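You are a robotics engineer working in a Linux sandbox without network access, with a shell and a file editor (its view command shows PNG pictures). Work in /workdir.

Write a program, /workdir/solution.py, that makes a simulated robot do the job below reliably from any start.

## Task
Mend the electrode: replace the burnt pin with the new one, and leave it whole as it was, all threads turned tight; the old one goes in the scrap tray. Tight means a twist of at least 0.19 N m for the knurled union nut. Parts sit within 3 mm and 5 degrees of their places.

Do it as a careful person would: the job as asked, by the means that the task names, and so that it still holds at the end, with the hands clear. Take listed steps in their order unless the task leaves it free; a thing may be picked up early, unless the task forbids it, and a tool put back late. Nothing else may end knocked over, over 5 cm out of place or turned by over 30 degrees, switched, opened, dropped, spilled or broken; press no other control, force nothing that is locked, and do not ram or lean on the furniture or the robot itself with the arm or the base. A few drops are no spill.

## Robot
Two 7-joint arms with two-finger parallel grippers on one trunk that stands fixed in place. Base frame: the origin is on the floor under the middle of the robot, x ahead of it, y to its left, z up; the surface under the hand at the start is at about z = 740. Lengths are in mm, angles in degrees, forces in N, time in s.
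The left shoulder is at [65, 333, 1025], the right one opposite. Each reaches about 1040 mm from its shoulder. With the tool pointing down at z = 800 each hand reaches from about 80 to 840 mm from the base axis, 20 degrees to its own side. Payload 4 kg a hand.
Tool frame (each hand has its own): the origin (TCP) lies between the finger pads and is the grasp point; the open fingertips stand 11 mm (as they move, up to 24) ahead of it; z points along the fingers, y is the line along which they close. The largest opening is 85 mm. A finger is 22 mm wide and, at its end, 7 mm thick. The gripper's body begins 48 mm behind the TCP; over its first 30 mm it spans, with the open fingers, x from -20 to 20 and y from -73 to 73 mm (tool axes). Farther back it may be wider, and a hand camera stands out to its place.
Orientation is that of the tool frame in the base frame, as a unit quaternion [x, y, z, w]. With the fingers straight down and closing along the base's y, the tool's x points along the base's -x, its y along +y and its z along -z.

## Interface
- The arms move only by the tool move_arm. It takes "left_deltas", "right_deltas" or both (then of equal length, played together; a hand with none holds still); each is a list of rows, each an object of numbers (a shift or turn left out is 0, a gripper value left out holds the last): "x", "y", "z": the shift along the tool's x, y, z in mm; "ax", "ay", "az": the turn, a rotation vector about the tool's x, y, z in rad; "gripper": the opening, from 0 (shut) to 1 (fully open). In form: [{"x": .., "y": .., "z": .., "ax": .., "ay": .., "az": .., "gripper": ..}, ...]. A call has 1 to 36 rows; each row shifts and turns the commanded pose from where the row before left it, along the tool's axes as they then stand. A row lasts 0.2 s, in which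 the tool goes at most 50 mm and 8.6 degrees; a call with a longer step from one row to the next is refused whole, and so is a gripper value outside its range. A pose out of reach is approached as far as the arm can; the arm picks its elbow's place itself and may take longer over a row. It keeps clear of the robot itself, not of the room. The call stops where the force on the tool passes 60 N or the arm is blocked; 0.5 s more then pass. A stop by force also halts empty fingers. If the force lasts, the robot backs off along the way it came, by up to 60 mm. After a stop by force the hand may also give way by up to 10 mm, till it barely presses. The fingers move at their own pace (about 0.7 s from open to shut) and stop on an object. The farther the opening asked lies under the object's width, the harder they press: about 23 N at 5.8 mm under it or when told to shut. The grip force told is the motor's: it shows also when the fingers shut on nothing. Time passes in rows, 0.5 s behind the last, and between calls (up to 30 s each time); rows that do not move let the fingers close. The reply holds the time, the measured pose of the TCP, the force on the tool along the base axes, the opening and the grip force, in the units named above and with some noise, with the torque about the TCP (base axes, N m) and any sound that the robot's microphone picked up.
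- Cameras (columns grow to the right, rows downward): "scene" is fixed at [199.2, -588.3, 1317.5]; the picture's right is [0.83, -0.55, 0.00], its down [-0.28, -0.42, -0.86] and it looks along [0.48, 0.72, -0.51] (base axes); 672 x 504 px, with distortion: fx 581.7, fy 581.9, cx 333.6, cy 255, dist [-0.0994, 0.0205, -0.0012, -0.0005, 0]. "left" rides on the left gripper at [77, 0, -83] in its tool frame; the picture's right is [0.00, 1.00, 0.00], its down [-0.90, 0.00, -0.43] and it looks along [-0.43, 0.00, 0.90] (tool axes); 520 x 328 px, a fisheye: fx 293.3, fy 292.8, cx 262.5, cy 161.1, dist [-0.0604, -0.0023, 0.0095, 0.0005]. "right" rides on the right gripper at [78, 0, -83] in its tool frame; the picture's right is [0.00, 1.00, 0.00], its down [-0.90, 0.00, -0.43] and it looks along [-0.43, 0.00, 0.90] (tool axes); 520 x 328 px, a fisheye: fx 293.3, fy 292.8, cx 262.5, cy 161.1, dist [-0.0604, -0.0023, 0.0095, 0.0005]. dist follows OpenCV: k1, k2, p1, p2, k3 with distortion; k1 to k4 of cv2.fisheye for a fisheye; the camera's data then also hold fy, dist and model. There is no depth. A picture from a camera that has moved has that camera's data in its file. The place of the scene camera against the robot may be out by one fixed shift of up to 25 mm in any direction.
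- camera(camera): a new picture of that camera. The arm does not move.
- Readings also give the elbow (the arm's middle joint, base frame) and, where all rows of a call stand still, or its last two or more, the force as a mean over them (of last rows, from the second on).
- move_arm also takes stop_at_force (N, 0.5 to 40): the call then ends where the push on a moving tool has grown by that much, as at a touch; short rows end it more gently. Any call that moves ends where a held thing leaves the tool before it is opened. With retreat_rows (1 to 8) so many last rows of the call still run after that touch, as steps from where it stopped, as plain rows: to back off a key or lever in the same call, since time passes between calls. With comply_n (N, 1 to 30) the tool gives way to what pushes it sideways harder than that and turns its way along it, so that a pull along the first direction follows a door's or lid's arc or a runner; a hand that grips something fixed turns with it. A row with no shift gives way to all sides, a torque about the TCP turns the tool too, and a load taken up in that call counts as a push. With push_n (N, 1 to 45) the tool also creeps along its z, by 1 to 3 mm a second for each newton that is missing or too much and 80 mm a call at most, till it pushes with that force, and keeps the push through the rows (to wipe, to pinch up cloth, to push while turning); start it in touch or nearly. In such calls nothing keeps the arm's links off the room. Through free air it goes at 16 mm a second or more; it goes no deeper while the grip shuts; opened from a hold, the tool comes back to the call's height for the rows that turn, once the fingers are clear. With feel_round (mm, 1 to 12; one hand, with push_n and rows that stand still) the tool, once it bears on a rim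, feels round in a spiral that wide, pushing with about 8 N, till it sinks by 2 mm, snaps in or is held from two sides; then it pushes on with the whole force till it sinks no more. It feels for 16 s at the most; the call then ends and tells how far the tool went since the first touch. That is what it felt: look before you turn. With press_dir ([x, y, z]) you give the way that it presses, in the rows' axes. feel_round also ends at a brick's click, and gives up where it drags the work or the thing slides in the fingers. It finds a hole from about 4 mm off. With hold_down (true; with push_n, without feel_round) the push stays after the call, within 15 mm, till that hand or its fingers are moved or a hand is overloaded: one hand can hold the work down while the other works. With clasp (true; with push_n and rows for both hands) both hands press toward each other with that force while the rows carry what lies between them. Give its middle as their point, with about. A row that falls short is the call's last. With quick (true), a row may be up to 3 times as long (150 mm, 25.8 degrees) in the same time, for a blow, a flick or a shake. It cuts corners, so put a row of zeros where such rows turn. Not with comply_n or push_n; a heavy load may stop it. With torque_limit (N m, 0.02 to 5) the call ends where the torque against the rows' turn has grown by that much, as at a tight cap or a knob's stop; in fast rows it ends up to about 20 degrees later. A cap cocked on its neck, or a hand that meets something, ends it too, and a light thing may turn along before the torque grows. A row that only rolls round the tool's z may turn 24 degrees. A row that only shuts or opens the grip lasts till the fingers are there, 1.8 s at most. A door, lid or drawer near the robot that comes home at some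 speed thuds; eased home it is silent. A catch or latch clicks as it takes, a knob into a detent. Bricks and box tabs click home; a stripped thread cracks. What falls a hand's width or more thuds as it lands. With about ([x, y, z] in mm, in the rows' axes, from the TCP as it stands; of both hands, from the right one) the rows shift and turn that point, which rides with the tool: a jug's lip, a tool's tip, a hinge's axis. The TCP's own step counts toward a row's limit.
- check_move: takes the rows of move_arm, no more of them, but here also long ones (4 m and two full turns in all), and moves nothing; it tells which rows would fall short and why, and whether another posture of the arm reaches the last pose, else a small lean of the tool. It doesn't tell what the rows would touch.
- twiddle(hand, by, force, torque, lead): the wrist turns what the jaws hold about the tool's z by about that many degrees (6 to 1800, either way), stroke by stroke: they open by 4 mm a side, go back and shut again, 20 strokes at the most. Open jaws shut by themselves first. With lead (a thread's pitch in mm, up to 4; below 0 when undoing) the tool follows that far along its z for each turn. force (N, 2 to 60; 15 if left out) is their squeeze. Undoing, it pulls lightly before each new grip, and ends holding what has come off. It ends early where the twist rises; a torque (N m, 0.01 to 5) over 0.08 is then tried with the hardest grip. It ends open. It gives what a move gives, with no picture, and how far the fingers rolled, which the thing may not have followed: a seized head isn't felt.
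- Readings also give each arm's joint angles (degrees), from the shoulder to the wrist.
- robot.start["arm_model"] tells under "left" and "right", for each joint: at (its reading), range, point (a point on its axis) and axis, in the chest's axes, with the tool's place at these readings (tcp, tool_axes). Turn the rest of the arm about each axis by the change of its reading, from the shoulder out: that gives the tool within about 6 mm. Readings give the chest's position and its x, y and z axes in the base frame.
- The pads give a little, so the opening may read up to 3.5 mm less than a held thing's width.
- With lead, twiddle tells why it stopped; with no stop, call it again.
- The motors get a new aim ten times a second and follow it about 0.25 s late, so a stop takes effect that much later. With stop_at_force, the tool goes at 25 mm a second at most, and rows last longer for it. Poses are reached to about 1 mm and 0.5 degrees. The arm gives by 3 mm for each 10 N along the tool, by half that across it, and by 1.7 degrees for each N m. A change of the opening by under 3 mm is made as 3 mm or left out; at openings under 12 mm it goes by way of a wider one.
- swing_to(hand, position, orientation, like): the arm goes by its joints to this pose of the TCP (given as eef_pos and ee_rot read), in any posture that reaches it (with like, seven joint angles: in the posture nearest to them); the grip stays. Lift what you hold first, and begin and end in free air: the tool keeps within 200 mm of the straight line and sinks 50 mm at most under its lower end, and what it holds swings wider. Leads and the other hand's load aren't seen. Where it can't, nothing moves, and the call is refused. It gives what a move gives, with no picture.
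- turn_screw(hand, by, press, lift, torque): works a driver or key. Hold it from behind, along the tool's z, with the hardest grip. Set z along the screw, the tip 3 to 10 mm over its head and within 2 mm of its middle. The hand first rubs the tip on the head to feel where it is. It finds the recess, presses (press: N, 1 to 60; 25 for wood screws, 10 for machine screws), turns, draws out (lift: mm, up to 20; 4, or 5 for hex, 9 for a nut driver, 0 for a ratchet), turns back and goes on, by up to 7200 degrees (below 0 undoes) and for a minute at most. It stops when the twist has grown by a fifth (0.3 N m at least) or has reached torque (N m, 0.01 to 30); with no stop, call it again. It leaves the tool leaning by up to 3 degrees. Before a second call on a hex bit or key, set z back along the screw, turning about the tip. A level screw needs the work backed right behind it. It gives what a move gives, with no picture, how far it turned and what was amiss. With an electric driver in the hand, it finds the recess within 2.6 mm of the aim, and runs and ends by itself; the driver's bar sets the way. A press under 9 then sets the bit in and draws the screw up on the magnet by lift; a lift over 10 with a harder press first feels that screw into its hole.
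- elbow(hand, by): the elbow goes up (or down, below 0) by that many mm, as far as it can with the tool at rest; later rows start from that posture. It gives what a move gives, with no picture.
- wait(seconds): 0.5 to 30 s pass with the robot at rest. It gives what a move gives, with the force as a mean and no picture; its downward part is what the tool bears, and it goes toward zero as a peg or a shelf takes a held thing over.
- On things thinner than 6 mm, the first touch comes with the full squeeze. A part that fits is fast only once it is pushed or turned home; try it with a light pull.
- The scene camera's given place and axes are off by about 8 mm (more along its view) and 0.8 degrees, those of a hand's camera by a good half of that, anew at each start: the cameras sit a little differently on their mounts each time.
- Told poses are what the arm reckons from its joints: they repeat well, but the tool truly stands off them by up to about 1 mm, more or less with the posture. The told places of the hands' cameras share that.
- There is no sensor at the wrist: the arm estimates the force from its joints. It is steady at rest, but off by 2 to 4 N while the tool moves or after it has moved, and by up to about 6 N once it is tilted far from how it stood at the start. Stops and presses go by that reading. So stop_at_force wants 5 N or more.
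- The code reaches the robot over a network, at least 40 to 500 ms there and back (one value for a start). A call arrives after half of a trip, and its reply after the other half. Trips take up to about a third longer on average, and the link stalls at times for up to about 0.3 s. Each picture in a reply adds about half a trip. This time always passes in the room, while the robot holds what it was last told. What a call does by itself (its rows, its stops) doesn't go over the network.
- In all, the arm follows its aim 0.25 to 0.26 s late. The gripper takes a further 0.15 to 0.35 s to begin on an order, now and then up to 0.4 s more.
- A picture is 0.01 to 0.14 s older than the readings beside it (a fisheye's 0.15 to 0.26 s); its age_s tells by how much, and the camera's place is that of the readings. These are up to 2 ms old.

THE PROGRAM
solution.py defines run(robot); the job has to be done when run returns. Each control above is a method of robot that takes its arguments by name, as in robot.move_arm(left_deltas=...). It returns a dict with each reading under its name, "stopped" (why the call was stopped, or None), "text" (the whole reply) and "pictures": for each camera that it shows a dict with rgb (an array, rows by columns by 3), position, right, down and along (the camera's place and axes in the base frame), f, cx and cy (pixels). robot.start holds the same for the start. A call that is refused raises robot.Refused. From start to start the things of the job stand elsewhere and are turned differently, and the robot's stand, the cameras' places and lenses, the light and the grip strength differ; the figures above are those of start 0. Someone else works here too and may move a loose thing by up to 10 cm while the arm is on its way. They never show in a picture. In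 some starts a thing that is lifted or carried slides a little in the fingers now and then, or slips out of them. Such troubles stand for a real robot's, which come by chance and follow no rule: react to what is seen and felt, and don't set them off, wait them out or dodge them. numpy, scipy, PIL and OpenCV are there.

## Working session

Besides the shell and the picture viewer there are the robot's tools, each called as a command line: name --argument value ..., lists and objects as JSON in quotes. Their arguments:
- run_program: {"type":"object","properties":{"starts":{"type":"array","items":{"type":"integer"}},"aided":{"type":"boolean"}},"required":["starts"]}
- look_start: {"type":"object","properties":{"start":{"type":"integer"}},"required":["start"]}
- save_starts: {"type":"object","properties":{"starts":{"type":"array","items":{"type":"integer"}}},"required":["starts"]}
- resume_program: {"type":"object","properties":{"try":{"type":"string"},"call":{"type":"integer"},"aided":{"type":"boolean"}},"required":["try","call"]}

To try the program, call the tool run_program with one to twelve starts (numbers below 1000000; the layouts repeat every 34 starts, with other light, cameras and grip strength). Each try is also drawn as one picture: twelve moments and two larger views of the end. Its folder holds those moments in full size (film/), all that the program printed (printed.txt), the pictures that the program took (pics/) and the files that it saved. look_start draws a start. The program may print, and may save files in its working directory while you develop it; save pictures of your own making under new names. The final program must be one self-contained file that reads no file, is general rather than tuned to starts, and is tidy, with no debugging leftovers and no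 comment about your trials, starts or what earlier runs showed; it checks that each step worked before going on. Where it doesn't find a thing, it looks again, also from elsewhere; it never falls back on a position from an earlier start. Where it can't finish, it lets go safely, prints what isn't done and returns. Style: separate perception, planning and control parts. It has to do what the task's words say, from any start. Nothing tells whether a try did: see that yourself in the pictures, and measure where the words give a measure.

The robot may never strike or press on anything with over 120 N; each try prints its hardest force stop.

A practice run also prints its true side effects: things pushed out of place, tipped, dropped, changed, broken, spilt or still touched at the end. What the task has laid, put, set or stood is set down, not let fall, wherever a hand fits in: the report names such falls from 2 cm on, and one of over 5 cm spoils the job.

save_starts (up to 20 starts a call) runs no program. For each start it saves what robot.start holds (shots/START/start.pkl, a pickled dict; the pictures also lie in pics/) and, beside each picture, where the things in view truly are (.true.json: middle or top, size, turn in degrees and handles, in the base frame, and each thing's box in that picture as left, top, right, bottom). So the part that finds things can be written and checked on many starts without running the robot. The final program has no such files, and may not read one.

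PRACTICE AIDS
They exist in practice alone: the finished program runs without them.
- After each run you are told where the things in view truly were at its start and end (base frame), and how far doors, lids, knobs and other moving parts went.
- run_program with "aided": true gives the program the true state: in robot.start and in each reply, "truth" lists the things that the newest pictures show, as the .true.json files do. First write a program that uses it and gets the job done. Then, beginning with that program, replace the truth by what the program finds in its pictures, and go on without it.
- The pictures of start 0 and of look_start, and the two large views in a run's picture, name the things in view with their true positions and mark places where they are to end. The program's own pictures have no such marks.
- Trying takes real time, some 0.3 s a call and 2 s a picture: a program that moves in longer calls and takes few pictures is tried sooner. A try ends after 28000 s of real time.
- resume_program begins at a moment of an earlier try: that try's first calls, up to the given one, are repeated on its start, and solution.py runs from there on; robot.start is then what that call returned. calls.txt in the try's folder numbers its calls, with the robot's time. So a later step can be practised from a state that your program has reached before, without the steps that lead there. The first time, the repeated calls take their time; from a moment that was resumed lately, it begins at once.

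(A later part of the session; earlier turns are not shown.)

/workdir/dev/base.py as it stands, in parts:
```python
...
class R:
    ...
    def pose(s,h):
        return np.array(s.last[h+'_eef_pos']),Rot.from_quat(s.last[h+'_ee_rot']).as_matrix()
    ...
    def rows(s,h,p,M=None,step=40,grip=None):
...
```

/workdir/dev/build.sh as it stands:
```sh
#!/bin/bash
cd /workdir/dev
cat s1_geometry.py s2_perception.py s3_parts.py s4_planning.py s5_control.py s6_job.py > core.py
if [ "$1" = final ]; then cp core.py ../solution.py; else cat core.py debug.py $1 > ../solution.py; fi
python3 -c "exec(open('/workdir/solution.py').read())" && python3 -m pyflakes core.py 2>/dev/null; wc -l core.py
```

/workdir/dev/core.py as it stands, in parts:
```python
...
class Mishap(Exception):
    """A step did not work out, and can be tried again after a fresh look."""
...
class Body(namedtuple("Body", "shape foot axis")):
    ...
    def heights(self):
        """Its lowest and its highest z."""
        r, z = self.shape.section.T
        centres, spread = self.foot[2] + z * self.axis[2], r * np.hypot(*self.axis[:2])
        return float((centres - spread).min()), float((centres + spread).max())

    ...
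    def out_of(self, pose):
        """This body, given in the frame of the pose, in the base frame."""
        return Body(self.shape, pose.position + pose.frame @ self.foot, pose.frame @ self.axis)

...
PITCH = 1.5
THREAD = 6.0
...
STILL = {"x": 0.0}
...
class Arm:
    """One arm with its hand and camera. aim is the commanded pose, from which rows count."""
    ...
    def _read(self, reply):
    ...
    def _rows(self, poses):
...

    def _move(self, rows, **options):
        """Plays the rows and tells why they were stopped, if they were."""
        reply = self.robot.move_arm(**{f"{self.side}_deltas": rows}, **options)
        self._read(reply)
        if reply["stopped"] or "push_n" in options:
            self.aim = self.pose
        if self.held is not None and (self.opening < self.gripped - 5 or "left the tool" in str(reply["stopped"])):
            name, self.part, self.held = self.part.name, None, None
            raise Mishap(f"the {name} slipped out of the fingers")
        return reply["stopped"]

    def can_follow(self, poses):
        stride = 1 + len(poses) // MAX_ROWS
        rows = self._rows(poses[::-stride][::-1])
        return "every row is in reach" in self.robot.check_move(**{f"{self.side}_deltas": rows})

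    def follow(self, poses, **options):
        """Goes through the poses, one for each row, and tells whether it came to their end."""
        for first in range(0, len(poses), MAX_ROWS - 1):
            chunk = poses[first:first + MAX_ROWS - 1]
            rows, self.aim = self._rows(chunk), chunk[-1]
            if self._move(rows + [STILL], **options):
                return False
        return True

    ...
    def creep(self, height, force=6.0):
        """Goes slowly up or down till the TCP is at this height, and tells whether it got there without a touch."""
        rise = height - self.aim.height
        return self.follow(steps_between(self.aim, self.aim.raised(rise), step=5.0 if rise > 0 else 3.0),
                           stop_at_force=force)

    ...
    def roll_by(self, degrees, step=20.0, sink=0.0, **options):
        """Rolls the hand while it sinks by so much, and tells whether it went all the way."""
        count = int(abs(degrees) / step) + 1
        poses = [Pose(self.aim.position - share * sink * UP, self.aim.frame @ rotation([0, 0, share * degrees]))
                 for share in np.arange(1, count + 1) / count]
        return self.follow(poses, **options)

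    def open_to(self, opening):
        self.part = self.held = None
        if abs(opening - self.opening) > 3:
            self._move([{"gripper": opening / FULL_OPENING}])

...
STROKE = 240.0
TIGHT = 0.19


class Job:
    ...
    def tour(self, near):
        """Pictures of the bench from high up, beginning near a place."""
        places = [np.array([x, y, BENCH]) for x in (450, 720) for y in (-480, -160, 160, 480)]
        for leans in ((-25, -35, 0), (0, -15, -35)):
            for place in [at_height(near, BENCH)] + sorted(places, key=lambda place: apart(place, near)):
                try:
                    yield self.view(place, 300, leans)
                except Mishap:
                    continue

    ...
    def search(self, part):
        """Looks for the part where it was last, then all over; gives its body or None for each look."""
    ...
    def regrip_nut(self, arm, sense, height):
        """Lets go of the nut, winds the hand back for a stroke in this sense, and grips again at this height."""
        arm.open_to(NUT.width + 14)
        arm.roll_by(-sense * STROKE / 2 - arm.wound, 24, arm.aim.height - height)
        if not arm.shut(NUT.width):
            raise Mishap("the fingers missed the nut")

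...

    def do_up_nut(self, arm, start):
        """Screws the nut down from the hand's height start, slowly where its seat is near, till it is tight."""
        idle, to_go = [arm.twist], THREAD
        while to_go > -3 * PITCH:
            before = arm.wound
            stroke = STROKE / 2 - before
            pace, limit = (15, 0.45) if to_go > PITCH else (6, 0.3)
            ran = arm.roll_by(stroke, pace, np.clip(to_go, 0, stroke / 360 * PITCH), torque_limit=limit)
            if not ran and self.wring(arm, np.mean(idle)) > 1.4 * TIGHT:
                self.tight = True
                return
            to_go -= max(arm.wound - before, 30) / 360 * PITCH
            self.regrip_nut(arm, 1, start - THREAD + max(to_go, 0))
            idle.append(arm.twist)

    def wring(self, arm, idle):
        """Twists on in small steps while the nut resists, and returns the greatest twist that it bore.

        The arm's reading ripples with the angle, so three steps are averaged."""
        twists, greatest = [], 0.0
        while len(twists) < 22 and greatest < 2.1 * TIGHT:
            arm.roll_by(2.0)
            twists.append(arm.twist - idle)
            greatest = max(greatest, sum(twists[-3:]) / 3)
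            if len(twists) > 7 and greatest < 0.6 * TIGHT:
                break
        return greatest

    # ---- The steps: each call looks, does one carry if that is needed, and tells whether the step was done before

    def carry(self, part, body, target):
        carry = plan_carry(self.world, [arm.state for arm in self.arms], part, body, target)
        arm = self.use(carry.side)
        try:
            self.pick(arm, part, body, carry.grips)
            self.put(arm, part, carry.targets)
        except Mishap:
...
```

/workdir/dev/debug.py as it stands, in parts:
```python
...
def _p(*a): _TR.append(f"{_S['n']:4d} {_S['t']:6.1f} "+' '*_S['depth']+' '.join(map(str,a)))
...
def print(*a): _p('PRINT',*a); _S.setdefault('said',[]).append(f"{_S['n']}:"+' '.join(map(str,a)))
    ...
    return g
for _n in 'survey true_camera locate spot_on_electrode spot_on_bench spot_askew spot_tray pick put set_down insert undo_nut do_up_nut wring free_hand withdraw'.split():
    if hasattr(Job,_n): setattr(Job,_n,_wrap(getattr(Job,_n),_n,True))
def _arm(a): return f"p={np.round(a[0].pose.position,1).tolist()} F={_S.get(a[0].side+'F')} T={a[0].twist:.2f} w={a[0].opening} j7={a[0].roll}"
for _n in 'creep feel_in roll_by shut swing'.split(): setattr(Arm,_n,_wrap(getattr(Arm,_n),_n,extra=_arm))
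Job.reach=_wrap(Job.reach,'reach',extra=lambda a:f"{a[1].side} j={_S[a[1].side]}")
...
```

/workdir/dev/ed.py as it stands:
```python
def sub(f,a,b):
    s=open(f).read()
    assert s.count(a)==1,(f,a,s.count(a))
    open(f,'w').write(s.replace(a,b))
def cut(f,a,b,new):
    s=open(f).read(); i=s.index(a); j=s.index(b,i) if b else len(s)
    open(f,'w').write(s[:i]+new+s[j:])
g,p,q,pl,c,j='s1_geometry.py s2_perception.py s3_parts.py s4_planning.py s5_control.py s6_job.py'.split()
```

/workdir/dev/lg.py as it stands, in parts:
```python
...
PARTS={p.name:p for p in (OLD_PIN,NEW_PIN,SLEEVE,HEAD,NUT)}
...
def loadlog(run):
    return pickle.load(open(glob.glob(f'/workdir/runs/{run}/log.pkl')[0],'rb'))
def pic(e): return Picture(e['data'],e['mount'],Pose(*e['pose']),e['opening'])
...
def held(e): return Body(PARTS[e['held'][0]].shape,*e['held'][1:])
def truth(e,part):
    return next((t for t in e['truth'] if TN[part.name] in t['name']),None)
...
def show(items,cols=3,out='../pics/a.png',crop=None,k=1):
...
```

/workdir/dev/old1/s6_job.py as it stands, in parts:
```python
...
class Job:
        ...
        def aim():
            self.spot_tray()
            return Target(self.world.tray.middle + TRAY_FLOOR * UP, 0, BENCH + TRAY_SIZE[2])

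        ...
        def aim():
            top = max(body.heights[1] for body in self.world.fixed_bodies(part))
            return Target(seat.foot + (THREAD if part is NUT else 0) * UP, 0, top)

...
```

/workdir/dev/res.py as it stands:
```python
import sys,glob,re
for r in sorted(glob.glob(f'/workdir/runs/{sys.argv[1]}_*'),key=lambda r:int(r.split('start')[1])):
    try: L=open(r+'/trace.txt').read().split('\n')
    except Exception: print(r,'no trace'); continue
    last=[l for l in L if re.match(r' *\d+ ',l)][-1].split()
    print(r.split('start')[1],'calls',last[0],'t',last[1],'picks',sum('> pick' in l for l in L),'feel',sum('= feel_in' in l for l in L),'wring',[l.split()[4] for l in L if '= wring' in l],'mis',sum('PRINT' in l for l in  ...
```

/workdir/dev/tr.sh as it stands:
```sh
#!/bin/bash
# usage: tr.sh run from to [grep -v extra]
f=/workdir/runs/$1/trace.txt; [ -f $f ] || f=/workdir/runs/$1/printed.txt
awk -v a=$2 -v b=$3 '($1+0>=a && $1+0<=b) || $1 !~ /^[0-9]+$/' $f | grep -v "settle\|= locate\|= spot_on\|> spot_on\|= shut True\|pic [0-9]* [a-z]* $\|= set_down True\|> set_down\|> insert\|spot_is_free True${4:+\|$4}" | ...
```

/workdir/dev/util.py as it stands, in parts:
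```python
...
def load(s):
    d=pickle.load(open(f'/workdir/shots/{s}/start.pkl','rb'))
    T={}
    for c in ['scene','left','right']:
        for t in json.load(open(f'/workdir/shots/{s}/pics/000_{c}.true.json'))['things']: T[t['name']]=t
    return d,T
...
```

run_program --starts '[8,15,26,22]' --aided true

```text
start 8: the program ran to its end; ended at 667 s after 332 calls; force stops 0; side effects: none; picture: runs/012_start8/film.png
truly, at the start (base frame, mm): new pin middle [485.0, 218.0, 752.0], turned 111.0 degrees; copper head middle [640.0, 100.0, 848.0], turned -90.0 degrees; knurled union nut middle [640.0, 100.0, 831.0], turned -90.0 degrees; burnt pin middle [640.0, 100.0, 848.0], turned -90.0 degrees; tray top [602.0, -187.0, 744.0], turned -114.0 degrees; scrap tray middle [602.0, -187.0, 755.0], turned -114.0 degrees; blue pad middle [555.0, 284.0, 744.0], turned -69.0 degrees
truly, at the end (base frame, mm): new pin middle [640.0, 100.0, 848.0], turned -99.0 degrees; copper head middle [640.0, 100.0, 848.0], turned -90.0 degrees; knurled union nut middle [640.0, 100.0, 831.0], turned -128.0 degrees; burnt pin middle [604.0, -190.0, 776.0], turned -92.0 degrees; tray top [602.0, -187.0, 744.0], turned -114.0 degrees; blue pad middle [555.0, 284.0, 744.0], turned -69.0 degrees

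start 15: the program ran to its end; ended at 790 s after 389 calls; force stops 0; side effects: none; picture: runs/012_start15/film.png
truly, at the start (base frame, mm): new pin middle [503.0, 161.0, 780.0], turned -10.0 degrees; copper head middle [640.0, -100.0, 848.0], turned -90.0 degrees; knurled union nut middle [640.0, -100.0, 831.0], turned -90.0 degrees; burnt pin middle [640.0, -100.0, 848.0], turned -90.0 degrees; tray top [623.0, -429.0, 744.0], turned -100.0 degrees; blue pad middle [497.0, 116.0, 744.0], turned -68.0 degrees
truly, at the end (base frame, mm): new pin middle [640.0, -100.0, 848.0], turned -35.0 degrees; copper head middle [640.0, -100.0, 848.0], turned -50.0 degrees; knurled union nut middle [640.0, -100.0, 831.0], turned 15.0 degrees; burnt pin middle [627.0, -427.0, 776.0], turned -122.0 degrees; tray top [623.0, -429.0, 744.0], turned -100.0 degrees; scrap tray middle [623.0, -429.0, 755.0], turned -100.0 degrees
290:Trying again, because row 1 steps farther than a row can; nothing moved. 292:Trying again, because the right arm did not get where it was sent.

start 26: the program ran to its end; ended at 596 s after 317 calls; force stops 0; side effects: none; picture: runs/012_start26/film.png
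truly, at the start (base frame, mm): new pin middle [816.0, 253.0, 772.0], turned 174.0 degrees; copper head middle [640.0, 100.0, 848.0], turned -90.0 degrees; knurled union nut middle [640.0, 100.0, 831.0], turned -90.0 degrees; burnt pin middle [640.0, 100.0, 848.0], turned -90.0 degrees; tray top [642.0, -189.0, 744.0], turned -72.0 degrees; scrap tray middle [642.0, -189.0, 755.0], turned -72.0 degrees
truly, at the end (base frame, mm): new pin middle [640.0, 100.0, 848.0], turned 157.0 degrees; copper head middle [639.0, 100.0, 848.0], turned -90.0 degrees; knurled union nut middle [640.0, 100.0, 831.0], turned -106.0 degrees; burnt pin middle [646.0, -190.0, 776.0], turned -92.0 degrees; tray top [642.0, -189.0, 744.0], turned -72.0 degrees; blue pad middle [620.0, 400.0, 744.0], turned -86.0 degrees

start 22: the program ran to its end; ended at 599 s after 320 calls; force stops 0; side effects: none; picture: runs/012_start22/film.png
truly, at the start (base frame, mm): new pin middle [545.0, 7.0, 772.0], turned -40.0 degrees; copper head middle [640.0, -100.0, 848.0], turned -90.0 degrees; knurled union nut middle [640.0, -100.0, 831.0], turned -90.0 degrees; burnt pin middle [640.0, -100.0, 848.0], turned -90.0 degrees; tray top [523.0, -288.0, 744.0], turned -69.0 degrees; scrap tray middle [523.0, -288.0, 755.0], turned -69.0 degrees; blue pad middle [620.0, 200.0, 744.0], turned -86.0 degrees
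truly, at the end (base frame, mm): new pin middle [640.0, -99.0, 848.0], turned -32.0 degrees; copper head middle [640.0, -99.0, 848.0], turned -78.0 degrees; knurled union nut middle [640.0, -100.0, 831.0], turned -174.0 degrees; burnt pin middle [526.0, -286.0, 776.0], turned -87.0 degrees; tray top [523.0, -288.0, 744.0], turned -69.0 degrees; scrap tray middle [523.0, -288.0, 755.0], turned -69.0 degrees
107:Trying again, because the copper head slipped out of the fingers.
```

```bash
cd /workdir/dev; python3 res.py 012; ./tr.sh 012_start15 284 300 | cut -c1-200; grep -A24 "> wring" ../runs/012_start8/trace.txt | awk '/roll_by/{printf "%s ",$(NF-2)} /wring/{print}' 
```

```text
8 calls 332 t 667.0 picks 9 feel 0 wring ['0.54'] mis 0
15 calls 388 t 790.4 picks 9 feel 1 wring ['0.06', '0.47'] mis 2
22 calls 320 t 598.7 picks 9 feel 0 wring ['0.44'] mis 1
26 calls 317 t 595.9 picks 8 feel 0 wring ['0.50'] mis 0
 284 543.4 = roll_by True p=[639.6,-98.9,841.9] F=[0.8,0.5,-1.4] T=-0.16 w=51.2 j7=72.3 
 285 544.4 = roll_by True p=[639.7,-98.9,841.9] F=[0.1,-0.1,-1.2] T=-0.15 w=51.2 j7=70.5 
 286 545.4 = roll_by True p=[639.7,-98.9,841.9] F=[-0.1,0,-1.2] T=-0.18 w=51.2 j7=68.7 
 287 546.4 = roll_by True p=[639.7,-98.9,841.9] F=[-0.2,-1,-0.9] T=0.00 w=51.2 j7=66.9 
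 288 547.4 = roll_by True p=[639.8,-98.9,841.9] F=[0.8,-0.4,-0.1] T=-0.11 w=51.2 j7=64.8 
 289 548.4 = roll_by True p=[639.8,-98.9,841.9] F=[0.4,-0.4,-0.4] T=-0.16 w=51.2 j7=63.2 
 289 548.4 = wring 0.06 
 290 549.6 ! roll_by Refused row 1 steps farther than a row can; nothing moved
 290 549.6 ! do_up_nut Refused row 1 steps farther than a row can; nothing moved
 290 549.6 ! put Refused row 1 steps farther than a row can; nothing moved
 290 549.6 PRINT Trying again,because row 1 steps farther than a row can; nothing moved.
 290 549.6 > locate union nut
 292 552.2 ! reach Mishap the right arm did not get where it was sent
 292 552.2 ! spot_on_electrode Mishap the right arm did not get where it was sent
 292 552.2 ! locate Mishap the right arm did not get where it was sent
 292 552.2 PRINT Trying again,because the right arm did not get where it was sent.
 292 552.2 > withdraw
 292 552.2 > free_hand right
 294 554.8 = creep True p=[639.3,-59.3,930.6] F=[0.5,-0.6,-2.1] T=-0.33 w=83.6 j7=54.9 
 297 561.9 = swing None p=[444.8,-491.7,1044.9] F=[0.3,-0.8,-1.5] T=-0.01 w=83.6 j7=-0.5 
 297 561.9 > locate union nut
 299 565.8 = reach O(low=[661,-134.2,922] side=-58 lean=24) right j=[6,59,-2,37,-20,93,-65] 
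 300 565.8 = find_on_electrode (0.82,B(mid=[639.6,-99.6,832.1] tilt=0.0 hd=0)) [('on nut',[640,-100,832],0,70.0)]
 300 565.8 = plan_carry Carry(right O(low=[639.6,-99.6,845.9] side=2 lean=-0) -> ([639.62,-99.59,827.63],0,900.13)) 
 300 565.8 > pick right union nut
 309  630.5   > wring left
T=0.28 T=0.29 T=0.34 T=0.92  313  634.9   = wring 0.54   
```

```bash
cd /workdir/dev; grep -B12 -A8 "= feel_in" ../runs/012_start15/trace.txt | sed -e 's/\.0\([],]\)/\1/g' -e 's/, /,/g' -e 's/  */ /g' | cut -c1-210; grep -h heard ../runs/012*/trace.txt | cut -c1-100; grep -A40 "> do_up_nut" ../runs/012_start15/trace.txt | grep "roll_by\|shut" | head -14| sed -e 's/  */ /g' | cut -c1-110
```

```text
 179 343.2 = shut True [0.0s] p=[503.4,160.3,800.5] F=[0.4,-1.1,1.4] T=0.00 w=10.0 j7=20.8 
 180 346.0 = creep True [0.0s] p=[503.4,160.4,850] F=[-0.6,-1,-1.5] T=-0.19 w=10.0 j7=22.4 
 180 346.0 > put right new pin
 182 349.6 = reach O(hover=[640,-99,913] low=[639.7,-99.4,868.7] side=62 lean=0) [0.2s] right j=[4,56,-47,54,38,82,20] [('ew pin',[503,161,780],0,-10.0)]
 182 349.6 > insert right new pin ([639.62,-99.59,815.63],0,859.63)
 183 349.6 pic 33 right held B(mid=[639.5,-99.9,891.6] tilt=0.2 hd=-149) in hand B(mid=[-0.2,-0,21.1] tilt=180.0 hd=-180)[('ew pin',[640,-99,892],0,-37.0)]
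 183 349.6 = slide_in_hand 0.15 [0.1s] [('ew pin',[640,-99,892],0,-37.0)]
 185 354.3 | move_arm stopped in row 14 (right hand): the force on the tool changed by as much as was asked; the commanded pose now lies on the row's line,as far along as the tool got
 185 354.3 = creep False [0.0s] p=[639.4,-100.1,880.3] F=[0.6,-1.5,-1] T=-0.09 w=10.0 j7=19.2 
 186 354.3 pic 34 right held B(mid=[639.2,-100.1,859.2] tilt=0.2 hd=-149) in hand B(mid=[-0.2,-0.2,21.1] tilt=180.0 hd=180)[('ew pin',[640,-99,860],0,-37.0)]
 186 354.3 = slide_in_hand 0.35 [0.1s] [('ew pin',[640,-99,860],0,-37.0)]
 187 362.1 | move_arm the right tool went since the first touch: [-1,-1.1,0.3] stopped in row 3 (right hand): it sank and bears again,or is held from two sides; the commanded pose is now the measured one
 187 362.1 = feel_in None [0.0s] p=[638.4,-101.2,868.8] F=[2.5,-0.9,0.1] T=-0.18 w=10.0 j7=18.7 
 188 363.1 = creep True [0.0s] p=[638.4,-101.1,868.8] F=[2,-1,1.8] T=-0.17 w=10.0 j7=18.7 
 188 363.1 = insert True [('ew pin',[640,-99,860],0,-37.0)]
 190 365.7 > locate new pin
 190 365.7 > spot_on_electrode new pin
 192 368.7 = reach O(hover=[631,-60,939] low=[631.4,-59.8,939] side=102 lean=24) [0.1s] right j=[26,62,-37,33,52,103,58] 
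 193 368.7 pic 35 right 
 193 368.7 = find_on_electrode (0.74,B(mid=[639.6,-99.6,847] tilt=0.0 hd=0)) [0.1s] [('ew pin',[640,-100,848],0,-36.0)]
 193 368.7 = spot_on_electrode B(mid=[639.6,-99.6,847.6] tilt=0.0 hd=0) [('ew pin',[640,-100,848],0,-36.0)]
 261 481.2 = roll_by True [0.0s] p=[640.3, -100.3, 851.3] F=[-2.7, -2.6, 6.5] T=0.01 w=51.6 j7=-103.1 
 263 487.3 = roll_by True [0.0s] p=[639.3, -98.7, 848.7] F=[0.5, 0.7, 0.2] T=-0.11 w=66.4 j7=92.3 
 264 489.2 = shut True [0.0s] p=[639.2, -99.1, 848.9] F=[-1.7, -0.9, 0.5] T=-0.15 w=51.6 j7=92.4 
 265 493.7 = roll_by True [0.0s] p=[640.2, -100.4, 848.0] F=[3.0, -4.5, 1.1] T=-0.15 w=51.6 j7=-106.2 
 267 499.4 = roll_by True [0.0s] p=[639.9, -98.6, 846.9] F=[0.4, -1.8, -0.6] T=-0.03 w=66.4 j7=90.7 
 268 501.1 = shut True [0.0s] p=[639.4, -99.0, 847.3] F=[-1.9, -3.1, -0.1] T=-0.15 w=51.6 j7=90.7 
 269 505.5 = roll_by True [0.0s] p=[640.2, -100.4, 846.2] F=[0.5, -3.4, 2.5] T=-0.16 w=51.6 j7=-99.0 
 271 511.5 = roll_by True [0.0s] p=[639.4, -98.8, 845.2] F=[-0.6, -0.5, -1.7] T=-0.12 w=66.0 j7=95.5 
 272 513.5 = shut True [0.0s] p=[639.7, -99.4, 846.0] F=[-2.4, -1.7, -1.6] T=-0.08 w=51.6 j7=95.5 
 273 517.9 = roll_by True [0.0s] p=[640.2, -100.1, 844.9] F=[0.7, -4.4, 1.3] T=-0.19 w=51.2 j7=-102.0 
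 275 524.0 = roll_by True [0.0s] p=[640.1, -98.9, 843.2] F=[0.1, -0.8, -1.3] T=-0.02 w=66.0 j7=91.0 
 276 525.9 = shut True [0.0s] p=[639.5, -99.1, 843.5] F=[-2.1, -2.0, -1.0] T=-0.24 w=51.2 j7=91.0 
 277 530.4 = roll_by True [0.0s] p=[640.2, -100.3, 842.6] F=[-1.3, -5.1, 1.5] T=0.09 w=51.2 j7=-101.8 
 279 536.5 = roll_by True [0.0s] p=[640.0, -98.3, 842.1] F=[-0.3, -1.3, 0.2] T=-0.14 w=66.0 j7=92.0 
```

```bash
cd /workdir/dev; python3 - <<'E'
from ed import *
cut(c,'    def _move','    def can_follow','''    def _move(self, rows, aim=None, **options):
        """Plays the rows, which lead to aim, and tells why they were stopped, if they were."""
        reply = self.robot.move_arm(**{f"{self.side}_deltas": rows}, **options)
        self._read(reply)
        self.aim = self.pose if reply["stopped"] or "push_n" in options else aim or self.aim
        if self.held is not None and (self.opening < self.gripped - 5 or "left the tool" in str(reply["stopped"])):
            name, self.part, self.held = self.part.name, None, None
            raise Mishap(f"the {name} slipped out of the fingers")
        return reply["stopped"]

''')
sub(c,'''            rows, self.aim = self._rows(chunk), chunk[-1]
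            if self._move(rows + [STILL], **options):''','''            if self._move(self._rows(chunk) + [STILL], chunk[-1], **options):''')
sub(j,'''        arm.roll_by(-sense * STROKE / 2 - arm.wound, 24, arm.aim.height - height)
''','''        arm.roll_by(-sense * STROKE / 2 - arm.wound, 24)
        if abs(arm.aim.height - height) > 1:
            arm.creep(height)
''')
sub(j,'''        except Mishap:
            if part not in''','''        except (Mishap, self.robot.Refused):
            if part not in''')
cut(j,'    def do_up_nut','    # ---- The steps','''    def do_up_nut(self, arm, start):
        """Screws the nut down from the hand's height start, slowly where its seat is near, till it is tight.

        The pads slip over the nut's corners, so a twist that is only just enough is tried again with new grips."""
        idle, borne, to_go = [arm.twist], [], THREAD
        while to_go > -3 * PITCH and len(borne) < 4 and max(borne, default=0) < AMPLE:
            if len(idle) > 1 or borne or to_go < THREAD:
                self.regrip_nut(arm, 1, start - THREAD + max(to_go, 0))
                idle.append(arm.twist)
            before = arm.wound
            stroke = STROKE / 2 - before
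            pace, limit = (15, 0.45) if to_go > PITCH else (6, 0.3)
            if not arm.roll_by(stroke, pace, np.clip(to_go, 0, stroke / 360 * PITCH), torque_limit=limit):
                twist = arm.wring(np.mean(idle), TIGHT / 2, AMPLE)
                borne += [twist] if twist > 1.4 * TIGHT else []
            to_go -= max(arm.wound - before, 30) / 360 * PITCH
        self.tight = bool(borne)

''')
sub(j,"            if len(idle) > 1 or borne or to_go < THREAD:","            if to_go < THREAD:")
sub(j,"TIGHT = 0.19\n","TIGHT = 0.19\nAMPLE = 2 * TIGHT\n")
sub(c,'    def open_to','''    def wring(self, idle, least, ample):
        """Rolls on degree by degree, while the twist grows past least and till it is ample, and returns the greatest.

        The arm's reading is idle without a twist, and ripples with the angle, so five steps are averaged."""
        twists, greatest = [], 0.0
        while len(twists) < (40 if greatest > least else 12) and greatest < ample:
            self.roll_by(1.0)
            twists.append(self.twist - idle)
            greatest = max(greatest, sum(twists[-5:]) / 5, twists[-1] - 0.2)
        return greatest

    def open_to''')
sub('debug.py',"do_up_nut wring free_hand","do_up_nut free_hand")
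sub('debug.py',"'creep feel_in roll_by shut swing'","'creep feel_in roll_by shut swing wring'")
E
cat > drop.py <<'E'


# ---- development only: lets held parts go at random moments, to practise finding them again
_rng=np.random.default_rng(SEED if 'SEED' in globals() else None)
_mv=Arm._move
def _dropping(self,rows,aim=None,**o):
    tag=_S['tag']
    if self.held is not None and len(rows)>4 and 'push_n' not in o and _S.get('drops',0)<5 and (tag.startswith(('pick','put','undo')) or _rng.random()<0.3):
        hit=np.flatnonzero(_rng.random(len(rows)-1)<0.022)
        foot=self.held.out_of(self.pose).heights[0]
        if len(hit) and not(tag.startswith(('pick','undo')) and hit[0]<4):
            k=int(hit[0]); rows=[dict(r) for r in rows[:k+3]]+[STILL]; rows[k]['gripper']=min((self.opening+6)/85,1)
            name=self.part.name; self.part=self.held=None; _S['drops']=_S.get('drops',0)+1
            _mv(self,rows); _mv(self,[STILL]*3); self.aim=self.pose; _p('DROP',name,np.round(self.pose.position))
            raise Mishap(f'DROP {name[-6:]}')
    return _mv(self,rows,aim,**o)
Arm._move=_dropping
E
./build.sh drop.py; cat > drops.py <<'E'
import sys,glob,re,ast
from lg import *
for r in sorted(glob.glob(f'/workdir/runs/{sys.argv[1]}_*'),key=lambda r:int(r.split('start')[1])):
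    L=open(r+'/trace.txt').read().split('\n'); G=pickle.load(open(r+'/log.pkl','rb')); out=[]
    for l in L:
        m=re.match(r' *(\d+) .*PRINT Trying again, because (?:DROP (.*)\.|the (.*) slipped)',l)
        if m:
            n=int(m[1]); part=next(p for p in PARTS.values() if p.name.endswith(m[2] or m[3]))
            es=[(i,e) for i,e in enumerate(G['pics']) if e['n']>=n and truth(e,part)]
            if not es: out.append(f'{n} {part.name[-6:]} unseen'); continue
            i,e=es[0]; t=truth(e,part); d=np.round(t['centre']-G['site']).astype(int).tolist()
            ok=next((x for x in L if re.match(r' *\d+ ',x) and int(x.split()[0])>n and re.search(r'[=!] locate',x)),'')
            b=re.search(r'mid=(\[.*?\]) tilt=([\d.]+)',ok)
            res='LOST' if not b else f"e{np.linalg.norm(np.array(ast.literal_eval(b[1]))-t['centre']):.0f} t{float(b[2]):.0f} +{int(ok.split()[0])-n}"
            out.append(f"{n}#{i} {part.name[-6:]} {d} t{t['tilt']} -> {res}".replace(', ',','))
    print(r.split('start')[1]+':','; '.join(out))
E
```

```text
1617 core.py
```

run_program --starts '[1,3,5,6,7,9,11,13]' --aided true

```text
start 1: the program ran to its end; ended at 673 s after 366 calls; force stops 0; side effects: none; picture: runs/013_start1/film.png
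truly, at the start (base frame, mm): new pin middle [556.0, 134.0, 772.0], turned 6.0 degrees; copper head middle [640.0, 0.0, 848.0], turned -90.0 degrees; knurled union nut middle [640.0, 0.0, 831.0], turned -90.0 degrees; burnt pin middle [640.0, 0.0, 848.0], turned -90.0 degrees; tray top [521.0, -290.0, 744.0], turned -85.0 degrees; blue pad middle [620.0, 300.0, 744.0], turned -86.0 degrees; scrap tray middle [521.0, -290.0, 755.0], turned -85.0 degrees
truly, at the end (base frame, mm): new pin middle [640.0, 0.0, 848.0], turned -22.0 degrees; insulating sleeve middle [640.0, 0.0, 849.0], turned -85.0 degrees; copper head middle [781.0, -195.0, 758.0], turned 173.0 degrees; knurled union nut middle [502.0, 8.0, 749.0], turned -110.0 degrees; burnt pin middle [522.0, -290.0, 776.0], turned -95.0 degrees; tray top [521.0, -290.0, 744.0], turned -85.0 degrees; scrap tray middle [521.0, -290.0, 755.0], turned -85.0 degrees; blue pad middle [620.0, 300.0, 744.0], turned -86.0 degrees
 the copper head from where it is. 346:Trying again, because no hand can take the copper head from where it is. 356:Trying again, because no hand can take the copper head from where it is. 362:Trying again, because no hand can take the copper head from where it is. 366:Stopped, because a step does not work out. Not done: put the copper head back; do the union nut up tight; see that the burnt pin is still in the tray.

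start 3: the program ran to its end; ended at 434 s after 219 calls; force stops 0; side effects: none; picture: runs/013_start3/film.png
truly, at the start (base frame, mm): new pin middle [550.0, 465.0, 772.0], turned 15.0 degrees; copper head middle [690.0, 50.0, 848.0], turned -90.0 degrees; knurled union nut middle [690.0, 50.0, 831.0], turned -90.0 degrees; tray top [726.0, -288.0, 744.0], turned -118.0 degrees
truly, at the end (base frame, mm): new pin middle [550.0, 465.0, 772.0], turned 15.0 degrees; copper head middle [690.0, 50.0, 848.0], turned -90.0 degrees; knurled union nut middle [543.0, 56.0, 749.0], turned 87.0 degrees; burnt pin middle [690.0, 50.0, 848.0], turned -90.0 degrees; tray top [726.0, -288.0, 744.0], turned -118.0 degrees; blue pad middle [670.0, 350.0, 744.0], turned -86.0 degrees
 no free way. 208:Trying again, because the left arm found no free way. 214:Trying again, because the left arm found no free way. 219:Stopped, because a step does not work out. Not done: take off the copper head; take off the sleeve; put the burnt pin in the scrap tray; set the new pin in the holder; put the sleeve back; put the copper head back; do the union nut up tight; see that the burnt pin is still in the tray.

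start 5: the program ran to its end; ended at 634 s after 325 calls; force stops 0; side effects: none; picture: runs/013_start5/film.png
truly, at the start (base frame, mm): new pin middle [701.0, 321.0, 772.0], turned 25.0 degrees; copper head middle [640.0, 100.0, 848.0], turned -90.0 degrees; knurled union nut middle [640.0, 100.0, 831.0], turned -90.0 degrees; burnt pin middle [640.0, 100.0, 848.0], turned -90.0 degrees; tray top [566.0, -229.0, 744.0], turned -68.0 degrees; scrap tray middle [566.0, -229.0, 755.0], turned -68.0 degrees
truly, at the end (base frame, mm): new pin middle [640.0, 100.0, 848.0], turned -15.0 degrees; copper head middle [640.0, 100.0, 848.0], turned -66.0 degrees; knurled union nut middle [640.0, 100.0, 831.0], turned -141.0 degrees; burnt pin middle [570.0, -232.0, 776.0], turned -135.0 degrees; tray top [566.0, -229.0, 744.0], turned -68.0 degrees; blue pad middle [620.0, 400.0, 744.0], turned -86.0 degrees; scrap tray middle [566.0, -229.0, 755.0], turned -68.0 degrees
88:Trying again, because DROP on nut. 187:Trying again, because DROP ew pin. 255:Trying again, because DROP on nut.

start 6: the program ran to its end; ended at 882 s after 446 calls; force stops 0; side effects: none; picture: runs/013_start6/film.png
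truly, at the start (base frame, mm): new pin middle [545.0, 176.0, 772.0], turned -79.0 degrees; copper head middle [640.0, 0.0, 848.0], turned -90.0 degrees; knurled union nut middle [640.0, 0.0, 831.0], turned -90.0 degrees; burnt pin middle [640.0, 0.0, 848.0], turned -90.0 degrees; tray top [610.0, -227.0, 744.0], turned -112.0 degrees; scrap tray middle [610.0, -227.0, 755.0], turned -112.0 degrees; blue pad middle [620.0, 300.0, 744.0], turned -86.0 degrees
truly, at the end (base frame, mm): new pin middle [640.0, 0.0, 848.0], turned -111.0 degrees; insulating sleeve middle [640.0, 0.0, 849.0], turned -62.0 degrees; copper head middle [568.0, -42.0, 758.0], turned 175.0 degrees; knurled union nut middle [491.0, -11.0, 749.0], turned 87.0 degrees; burnt pin middle [613.0, -230.0, 776.0], turned -91.0 degrees; tray top [610.0, -227.0, 744.0], turned -112.0 degrees; blue pad middle [620.0, 300.0, 744.0], turned -86.0 degrees; scrap tray middle [610.0, -227.0, 755.0], turned -112.0 degrees
gain, because no hand can take the copper head from where it is. 416:Trying again, because the fingers missed the copper head. 435:Trying again, because the fingers missed the copper head. 441:Trying again, because no hand can take the copper head from where it is. 446:Stopped, because a step does not work out. Not done: put the copper head back; do the union nut up tight; see that the burnt pin is still in the tray.

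start 7: the program ran to its end; ended at 350 s after 215 calls; force stops 0; side effects: ne sleeve on the floor; picture: runs/013_start7/film.png
truly, at the start (base frame, mm): new pin middle [652.0, 212.0, 772.0], turned 35.0 degrees; copper head middle [640.0, 50.0, 848.0], turned -90.0 degrees; knurled union nut middle [640.0, 50.0, 831.0], turned -90.0 degrees; burnt pin middle [640.0, 50.0, 848.0], turned -90.0 degrees; tray top [585.0, -264.0, 744.0], turned -100.0 degrees; scrap tray middle [585.0, -264.0, 755.0], turned -100.0 degrees
truly, at the end (base frame, mm): new pin middle [652.0, 212.0, 772.0], turned 35.0 degrees; copper head middle [500.0, 150.0, 758.0], turned -87.0 degrees; knurled union nut middle [499.0, 30.0, 749.0], turned -151.0 degrees; burnt pin middle [640.0, 50.0, 848.0], turned -90.0 degrees; tray top [585.0, -264.0, 744.0], turned -100.0 degrees; blue pad middle [620.0, 350.0, 744.0], turned -86.0 degrees; scrap tray middle [585.0, -264.0, 755.0], turned -100.0 degrees
90:Trying again, because DROP on nut. 133:Trying again, because DROP sleeve. 210:Stopped, because the sleeve is nowhere to be seen. Not done: take off the sleeve; put the burnt pin in the scrap tray; set the new pin in the holder; put the sleeve back; put the copper head back; do the union nut up tight; see that the burnt pin is still in the tray.

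start 9: the program ran to its end; ended at 751 s after 375 calls; force stops 0; side effects: none; picture: runs/013_start9/film.png
truly, at the start (base frame, mm): new pin middle [735.0, 181.0, 772.0], turned -52.0 degrees; copper head middle [640.0, 50.0, 848.0], turned -90.0 degrees; knurled union nut middle [640.0, 50.0, 831.0], turned -90.0 degrees; burnt pin middle [640.0, 50.0, 848.0], turned -90.0 degrees; tray top [578.0, -176.0, 744.0], turned -82.0 degrees; blue pad middle [620.0, 350.0, 744.0], turned -86.0 degrees; scrap tray middle [578.0, -176.0, 755.0], turned -82.0 degrees
truly, at the end (base frame, mm): new pin middle [640.0, 50.0, 848.0], turned -46.0 degrees; copper head middle [640.0, 50.0, 848.0], turned -31.0 degrees; knurled union nut middle [640.0, 50.0, 831.0], turned -94.0 degrees; burnt pin middle [580.0, -178.0, 776.0], turned -89.0 degrees; tray top [578.0, -176.0, 744.0], turned -82.0 degrees; blue pad middle [620.0, 350.0, 744.0], turned -86.0 degrees
86:Trying again, because DROP on nut. 106:Trying again, because DROP on nut. 135:Trying again, because DROP on nut. 201:Trying again, because DROP sleeve.

start 11: the program ran to its end; ended at 367 s after 197 calls; force stops 0; side effects: none; picture: runs/013_start11/film.png
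truly, at the start (base frame, mm): new pin middle [563.0, 252.0, 772.0], turned -130.0 degrees; copper head middle [690.0, 50.0, 848.0], turned -90.0 degrees; knurled union nut middle [690.0, 50.0, 831.0], turned -90.0 degrees; burnt pin middle [690.0, 50.0, 848.0], turned -90.0 degrees; tray top [771.0, -257.0, 744.0], turned -98.0 degrees
truly, at the end (base frame, mm): new pin middle [563.0, 252.0, 772.0], turned -130.0 degrees; insulating sleeve middle [600.0, -70.0, 747.0], turned -134.0 degrees; copper head middle [580.0, 131.0, 758.0], turned -146.0 degrees; knurled union nut middle [559.0, 31.0, 749.0], turned -17.0 degrees; burnt pin middle [690.0, 50.0, 848.0], turned -90.0 degrees; tray top [771.0, -257.0, 744.0], turned -98.0 degrees; blue pad middle [670.0, 350.0, 744.0], turned -86.0 degrees
y. 183:Trying again, because the left arm found no free way. 190:Trying again, because the left arm found no free way. 193:Trying again, because the left arm found no free way. 197:Stopped, because a step does not work out. Not done: put the burnt pin in the scrap tray; set the new pin in the holder; put the sleeve back; put the copper head back; do the union nut up tight; see that the burnt pin is still in the tray.

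start 13: the program ran to its end; ended at 1213 s after 550 calls; force stops 0; side effects: none; picture: runs/013_start13/film.png
truly, at the start (base frame, mm): new pin middle [636.0, 199.0, 772.0], turned 174.0 degrees; copper head middle [690.0, 50.0, 848.0], turned -90.0 degrees; knurled union nut middle [690.0, 50.0, 831.0], turned -90.0 degrees; burnt pin middle [690.0, 50.0, 848.0], turned -90.0 degrees; tray top [634.0, -191.0, 744.0], turned -86.0 degrees
truly, at the end (base frame, mm): new pin middle [690.0, 50.0, 848.0], turned -102.0 degrees; copper head middle [690.0, 50.0, 848.0], turned -130.0 degrees; knurled union nut middle [690.0, 50.0, 831.0], turned 72.0 degrees; burnt pin middle [635.0, -192.0, 776.0], turned -106.0 degrees; tray top [634.0, -191.0, 744.0], turned -86.0 degrees; blue pad middle [670.0, 350.0, 744.0], turned -86.0 degrees
ying again, because the left arm found no free way. 171:Trying again, because the left arm found no free way. 192:Trying again, because the left arm found no free way. 208:Trying again, because DROP nt pin. 229:Trying again, because the left arm found no free way. 273:Trying again, because DROP nt pin. 331:Trying again, because DROP ew pin. 349:Trying again, because DROP ew pin. 372:Trying again, because DROP ew pin.
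```

```bash
cd /workdir/dev; python3 drops.py 013; ./tr.sh 013_start3 92 122 "find_part\|confirm" | cut -c1-250 | head -24
```

```text
1: 90#14 on nut [-138,8,9] t0 -> e1 t0 +6; 108#17 r head [0,0,108] t0 -> e0 t0 +3; 123#18 r head [95,-196,18] t96 -> e0 t96 +23; 270#47 r head [141,-195,18] t96 -> e1 t96 +9
3: 106#16 on nut [-147,7,9] t0 -> e1 t0 +11
5: 88#13 on nut [-180,-30,10] t0 -> e1 t0 +6; 187#33 ew pin [0,1,109] t0 -> e1 t0 +3; 255#47 on nut [-181,-31,10] t0 -> e1 t0 +6
6: 86#13 on nut [0,0,97] t0 -> e1 t0 +3; 138#18 r head [0,0,108] t0 -> e0 t0 +3; 151#19 r head [0,0,108] t0 -> e0 t0 +8; 311#47 r head [-72,-42,18] t96 -> e0 t96 +6
7: 90#14 on nut [-141,-20,9] t0 -> e0 t0 +6; 133 sleeve unseen
9: 86#13 on nut [0,-1,97] t0 -> e1 t0 +3; 106#14 on nut [0,-1,97] t0 -> e1 t0 +8; 135#15 on nut [0,-1,97] t0 -> e1 t0 +3; 201#24 sleeve [-150,114,7] t0 -> e1 t0 +6
11: 84#13 on nut [-130,-20,8] t0 -> e3 t0 +6; 129#21 sleeve [-89,-121,6] t0 -> e1 t0 +6
13: 208#32 nt pin [-2,-5,115] t13 -> e9 t0 +11; 273#41 nt pin [-152,-117,32] t0 -> e1 t0 +12; 331#52 ew pin [-4,155,12] t90 -> e0 t90 +6; 349#55 ew pin [-229,12,12] t90 -> e1 t90 +11; 372#58 ew pin [-261,-3,12] t90 -> e1 t90 +6
 92 209.0 = roll_by True p=[690.8,49.5,852.4] F=[0.8,-0.6,1.5] T=-0.07 w=66.0 j7=108.1 
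 94 216.2 = roll_by True p=[690,48.9,853.6] F=[-0.5,-1.5,1.1] T=-0.07 w=50.4 j7=-104.8 
 96 222.6 = roll_by True p=[690.8,48.9,853.5] F=[0.2,-1.2,0] T=0.10 w=66.0 j7=108.6 
 98 229.8 = roll_by True p=[689.9,48.5,853.8] F=[0.5,0,0.1] T=-0.09 w=50.4 j7=-106.6 
 99 233.9 = creep True p=[690.6,48.6,925.4] F=[-0.2,0.2,-1.2] T=-0.07 w=50.4 j7=-111.0 
 99 233.9 > put left union nut
 101 238.8 = reach O(low=[539.6,49.9,766.2] side=9 lean=-0) left j=[47,47,31,80,-26,60,-20] 
 102 238.8 pic 15 left held B(mid=[539.9,50.5,821.9] tilt=0.3 hd=-15) in hand B(mid=[0.4,0,17.2] tilt=179.8 hd=0)[('on nut',[540,51,823],1,84.0)]
 104 246.3 DROP union nut [540. 50. 777.]
 104 246.3 ! creep Mishap DROP on nut
 104 246.3 ! set_down Mishap DROP on nut
 104 246.3 ! put Mishap DROP on nut
 104 246.3 > free_hand left
 106 255.5 = creep True p=[539.2,49.9,925] F=[1.6,-1.5,-0.3] T=0.12 w=76.0 j7=-23.6 
 106 255.5 PRINT Trying again,because DROP on nut.
 106 255.5 > locate union nut
 108 257.3 ! reach Mishap the left arm did not get where it was sent
 108 257.3 PRINT Looking elsewhere,because the left arm did not get where it was sent.
 110 260.1 = reach O(low=[415.3,73.4,1011.9] side=-11 lean=-25) left j=[84,7,44,113,11,40,-37] 
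 113 263.7 = reach O(low=[543,54.7,910] side=-10 lean=-0) left j=[45,41,30,75,-21,68,-3] 
 116 269.6 = reach O(low=[543.9,55,869] side=-130 lean=-0) left j=[28,42,-1,77,1,60,99] 
 117 269.6 > locate copper head
 119 273.1 = reach O(low=[667.5,15.4,939] side=-124 lean=24) left j=[40,60,10,30,15,89,88] 
 120 273.1 = find_on_electrode (0.80,B(mid=[690.4,49,847] tilt=0.0 hd=0)) [('r head',[690,50,848],0,-90.0)]
```

```bash
cd /workdir/dev; ./tr.sh 013_start3 120 135 "find_part\|confirm" | cut -c1-330 | head -14;  ./tr.sh 013_start11 135 160 "find_part\|confirm" | cut -c1-330 | head -14; grep -n "check_move" ../runs/013_start3/trace.txt | head -3 | cut -c1-500
```

```text
 120 273.1 = find_on_electrode (0.80,B(mid=[690.4,49,847] tilt=0.0 hd=0)) [('r head',[690,50,848],0,-90.0)]
 120 273.1 = plan_carry Carry(left O(low=[689.1,50.3,865.1] side=-44 lean=-12) -> ([660,210,740],0,812.00)) 
 120 273.1 > pick left copper head
 121 276.0 ! reach Mishap the left arm found no free way
 121 276.0 ! pick Mishap the left arm found no free way
 121 276.0 > free_hand left
 123 278.9 = creep True p=[668.2,14.7,939.6] F=[1.5,1.2,-0.5] T=-0.07 w=68.0 j7=88.8 
 123 278.9 PRINT Trying again,because the left arm found no free way.
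 123 278.9 > locate copper head
 125 280.8 = reach O(low=[667.5,15.4,939] side=-124 lean=24) left j=[40,60,10,31,15,88,88] 
 126 280.8 = find_on_electrode (0.82,B(mid=[690.5,49,847.3] tilt=0.0 hd=0)) [('r head',[690,50,848],0,-90.0)]
 126 280.8 = plan_carry Carry(left O(low=[689.1,50.3,865.1] side=-44 lean=-12) -> ([660,210,740],0,812.00)) 
 126 280.8 > pick left copper head
 127 283.8 ! reach Mishap the left arm found no free way
 135 273.0 > spot_tray
 137 277.8 = reach O(low=[655.4,-143.3,985.7] side=-39 lean=-35) left j=[54,44,33,66,-37,42,23] 
 138 277.8 = find_tray ([772.44,-259.9,740],81.38,(160.00,130.00,30.00)) 
 138 277.8 > locate burnt pin
 138 277.8 ! reach Mishap the left arm found no free way
 138 277.8 ! spot_on_electrode Mishap the left arm found no free way
 138 277.8 ! locate Mishap the left arm found no free way
 138 277.8 PRINT Trying again,because the left arm found no free way.
 138 277.8 > spot_tray
 140 280.3 = reach O(low=[675.2,-178.6,1011.9] side=-40 lean=-25) left j=[46,58,33,25,-31,74,8] 
 141 280.3 = find_tray ([771.95,-258.27,740],81.35,(160.00,130.00,30.00)) 
 141 280.3 > locate burnt pin
 141 280.3 ! reach Mishap the left arm found no free way
 141 280.3 ! spot_on_electrode Mishap the left arm found no free way
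```

```bash
cd /workdir/dev; grep -A1 "^ 10[78] " ../runs/013_start3/trace.txt | head -4 | cut -c1-420; sed -n 108,109p ../runs/013_start3/calls.txt | cut -c1-300; python3 - <<'E'
from lg import *
for r in ('013_start1','013_start6','013_start13'):
    L=loadlog(r); print(r,len(L['pics']),[(k,np.round(v[0]).tolist(),np.round(v[1],2).tolist()) for k,v in L['pics'][-1]['loose'].items() if 'head' in k])
show([('013_start1',47),('013_start1',49),('013_start6',47),('013_start6',48),('013_start13',32),('013_start13',34)],3)
E
```

```text
 108  257.3   ! reach Mishap the left arm did not get where it was sent
 108  257.3   PRINT Looking elsewhere, because the left arm did not get where it was sent.
 110  260.1  = reach O(hover=[415.0, 73.0, 1012.0] low=[415.3, 73.4, 1011.9] side=-11 lean=-25) [0.1s] left j=[84, 7, 44, 113, 11, 40, -37] 
108 257.3 s move_arm
109 257.8 s check_move
013_start1 69 [('copper head', [781.0, -213.0, 760.0], [-0.03, 0.99, -0.11])]
013_start6 74 [('copper head', [565.0, -60.0, 760.0], [0.15, 0.98, -0.1])]
013_start13 85 []
```

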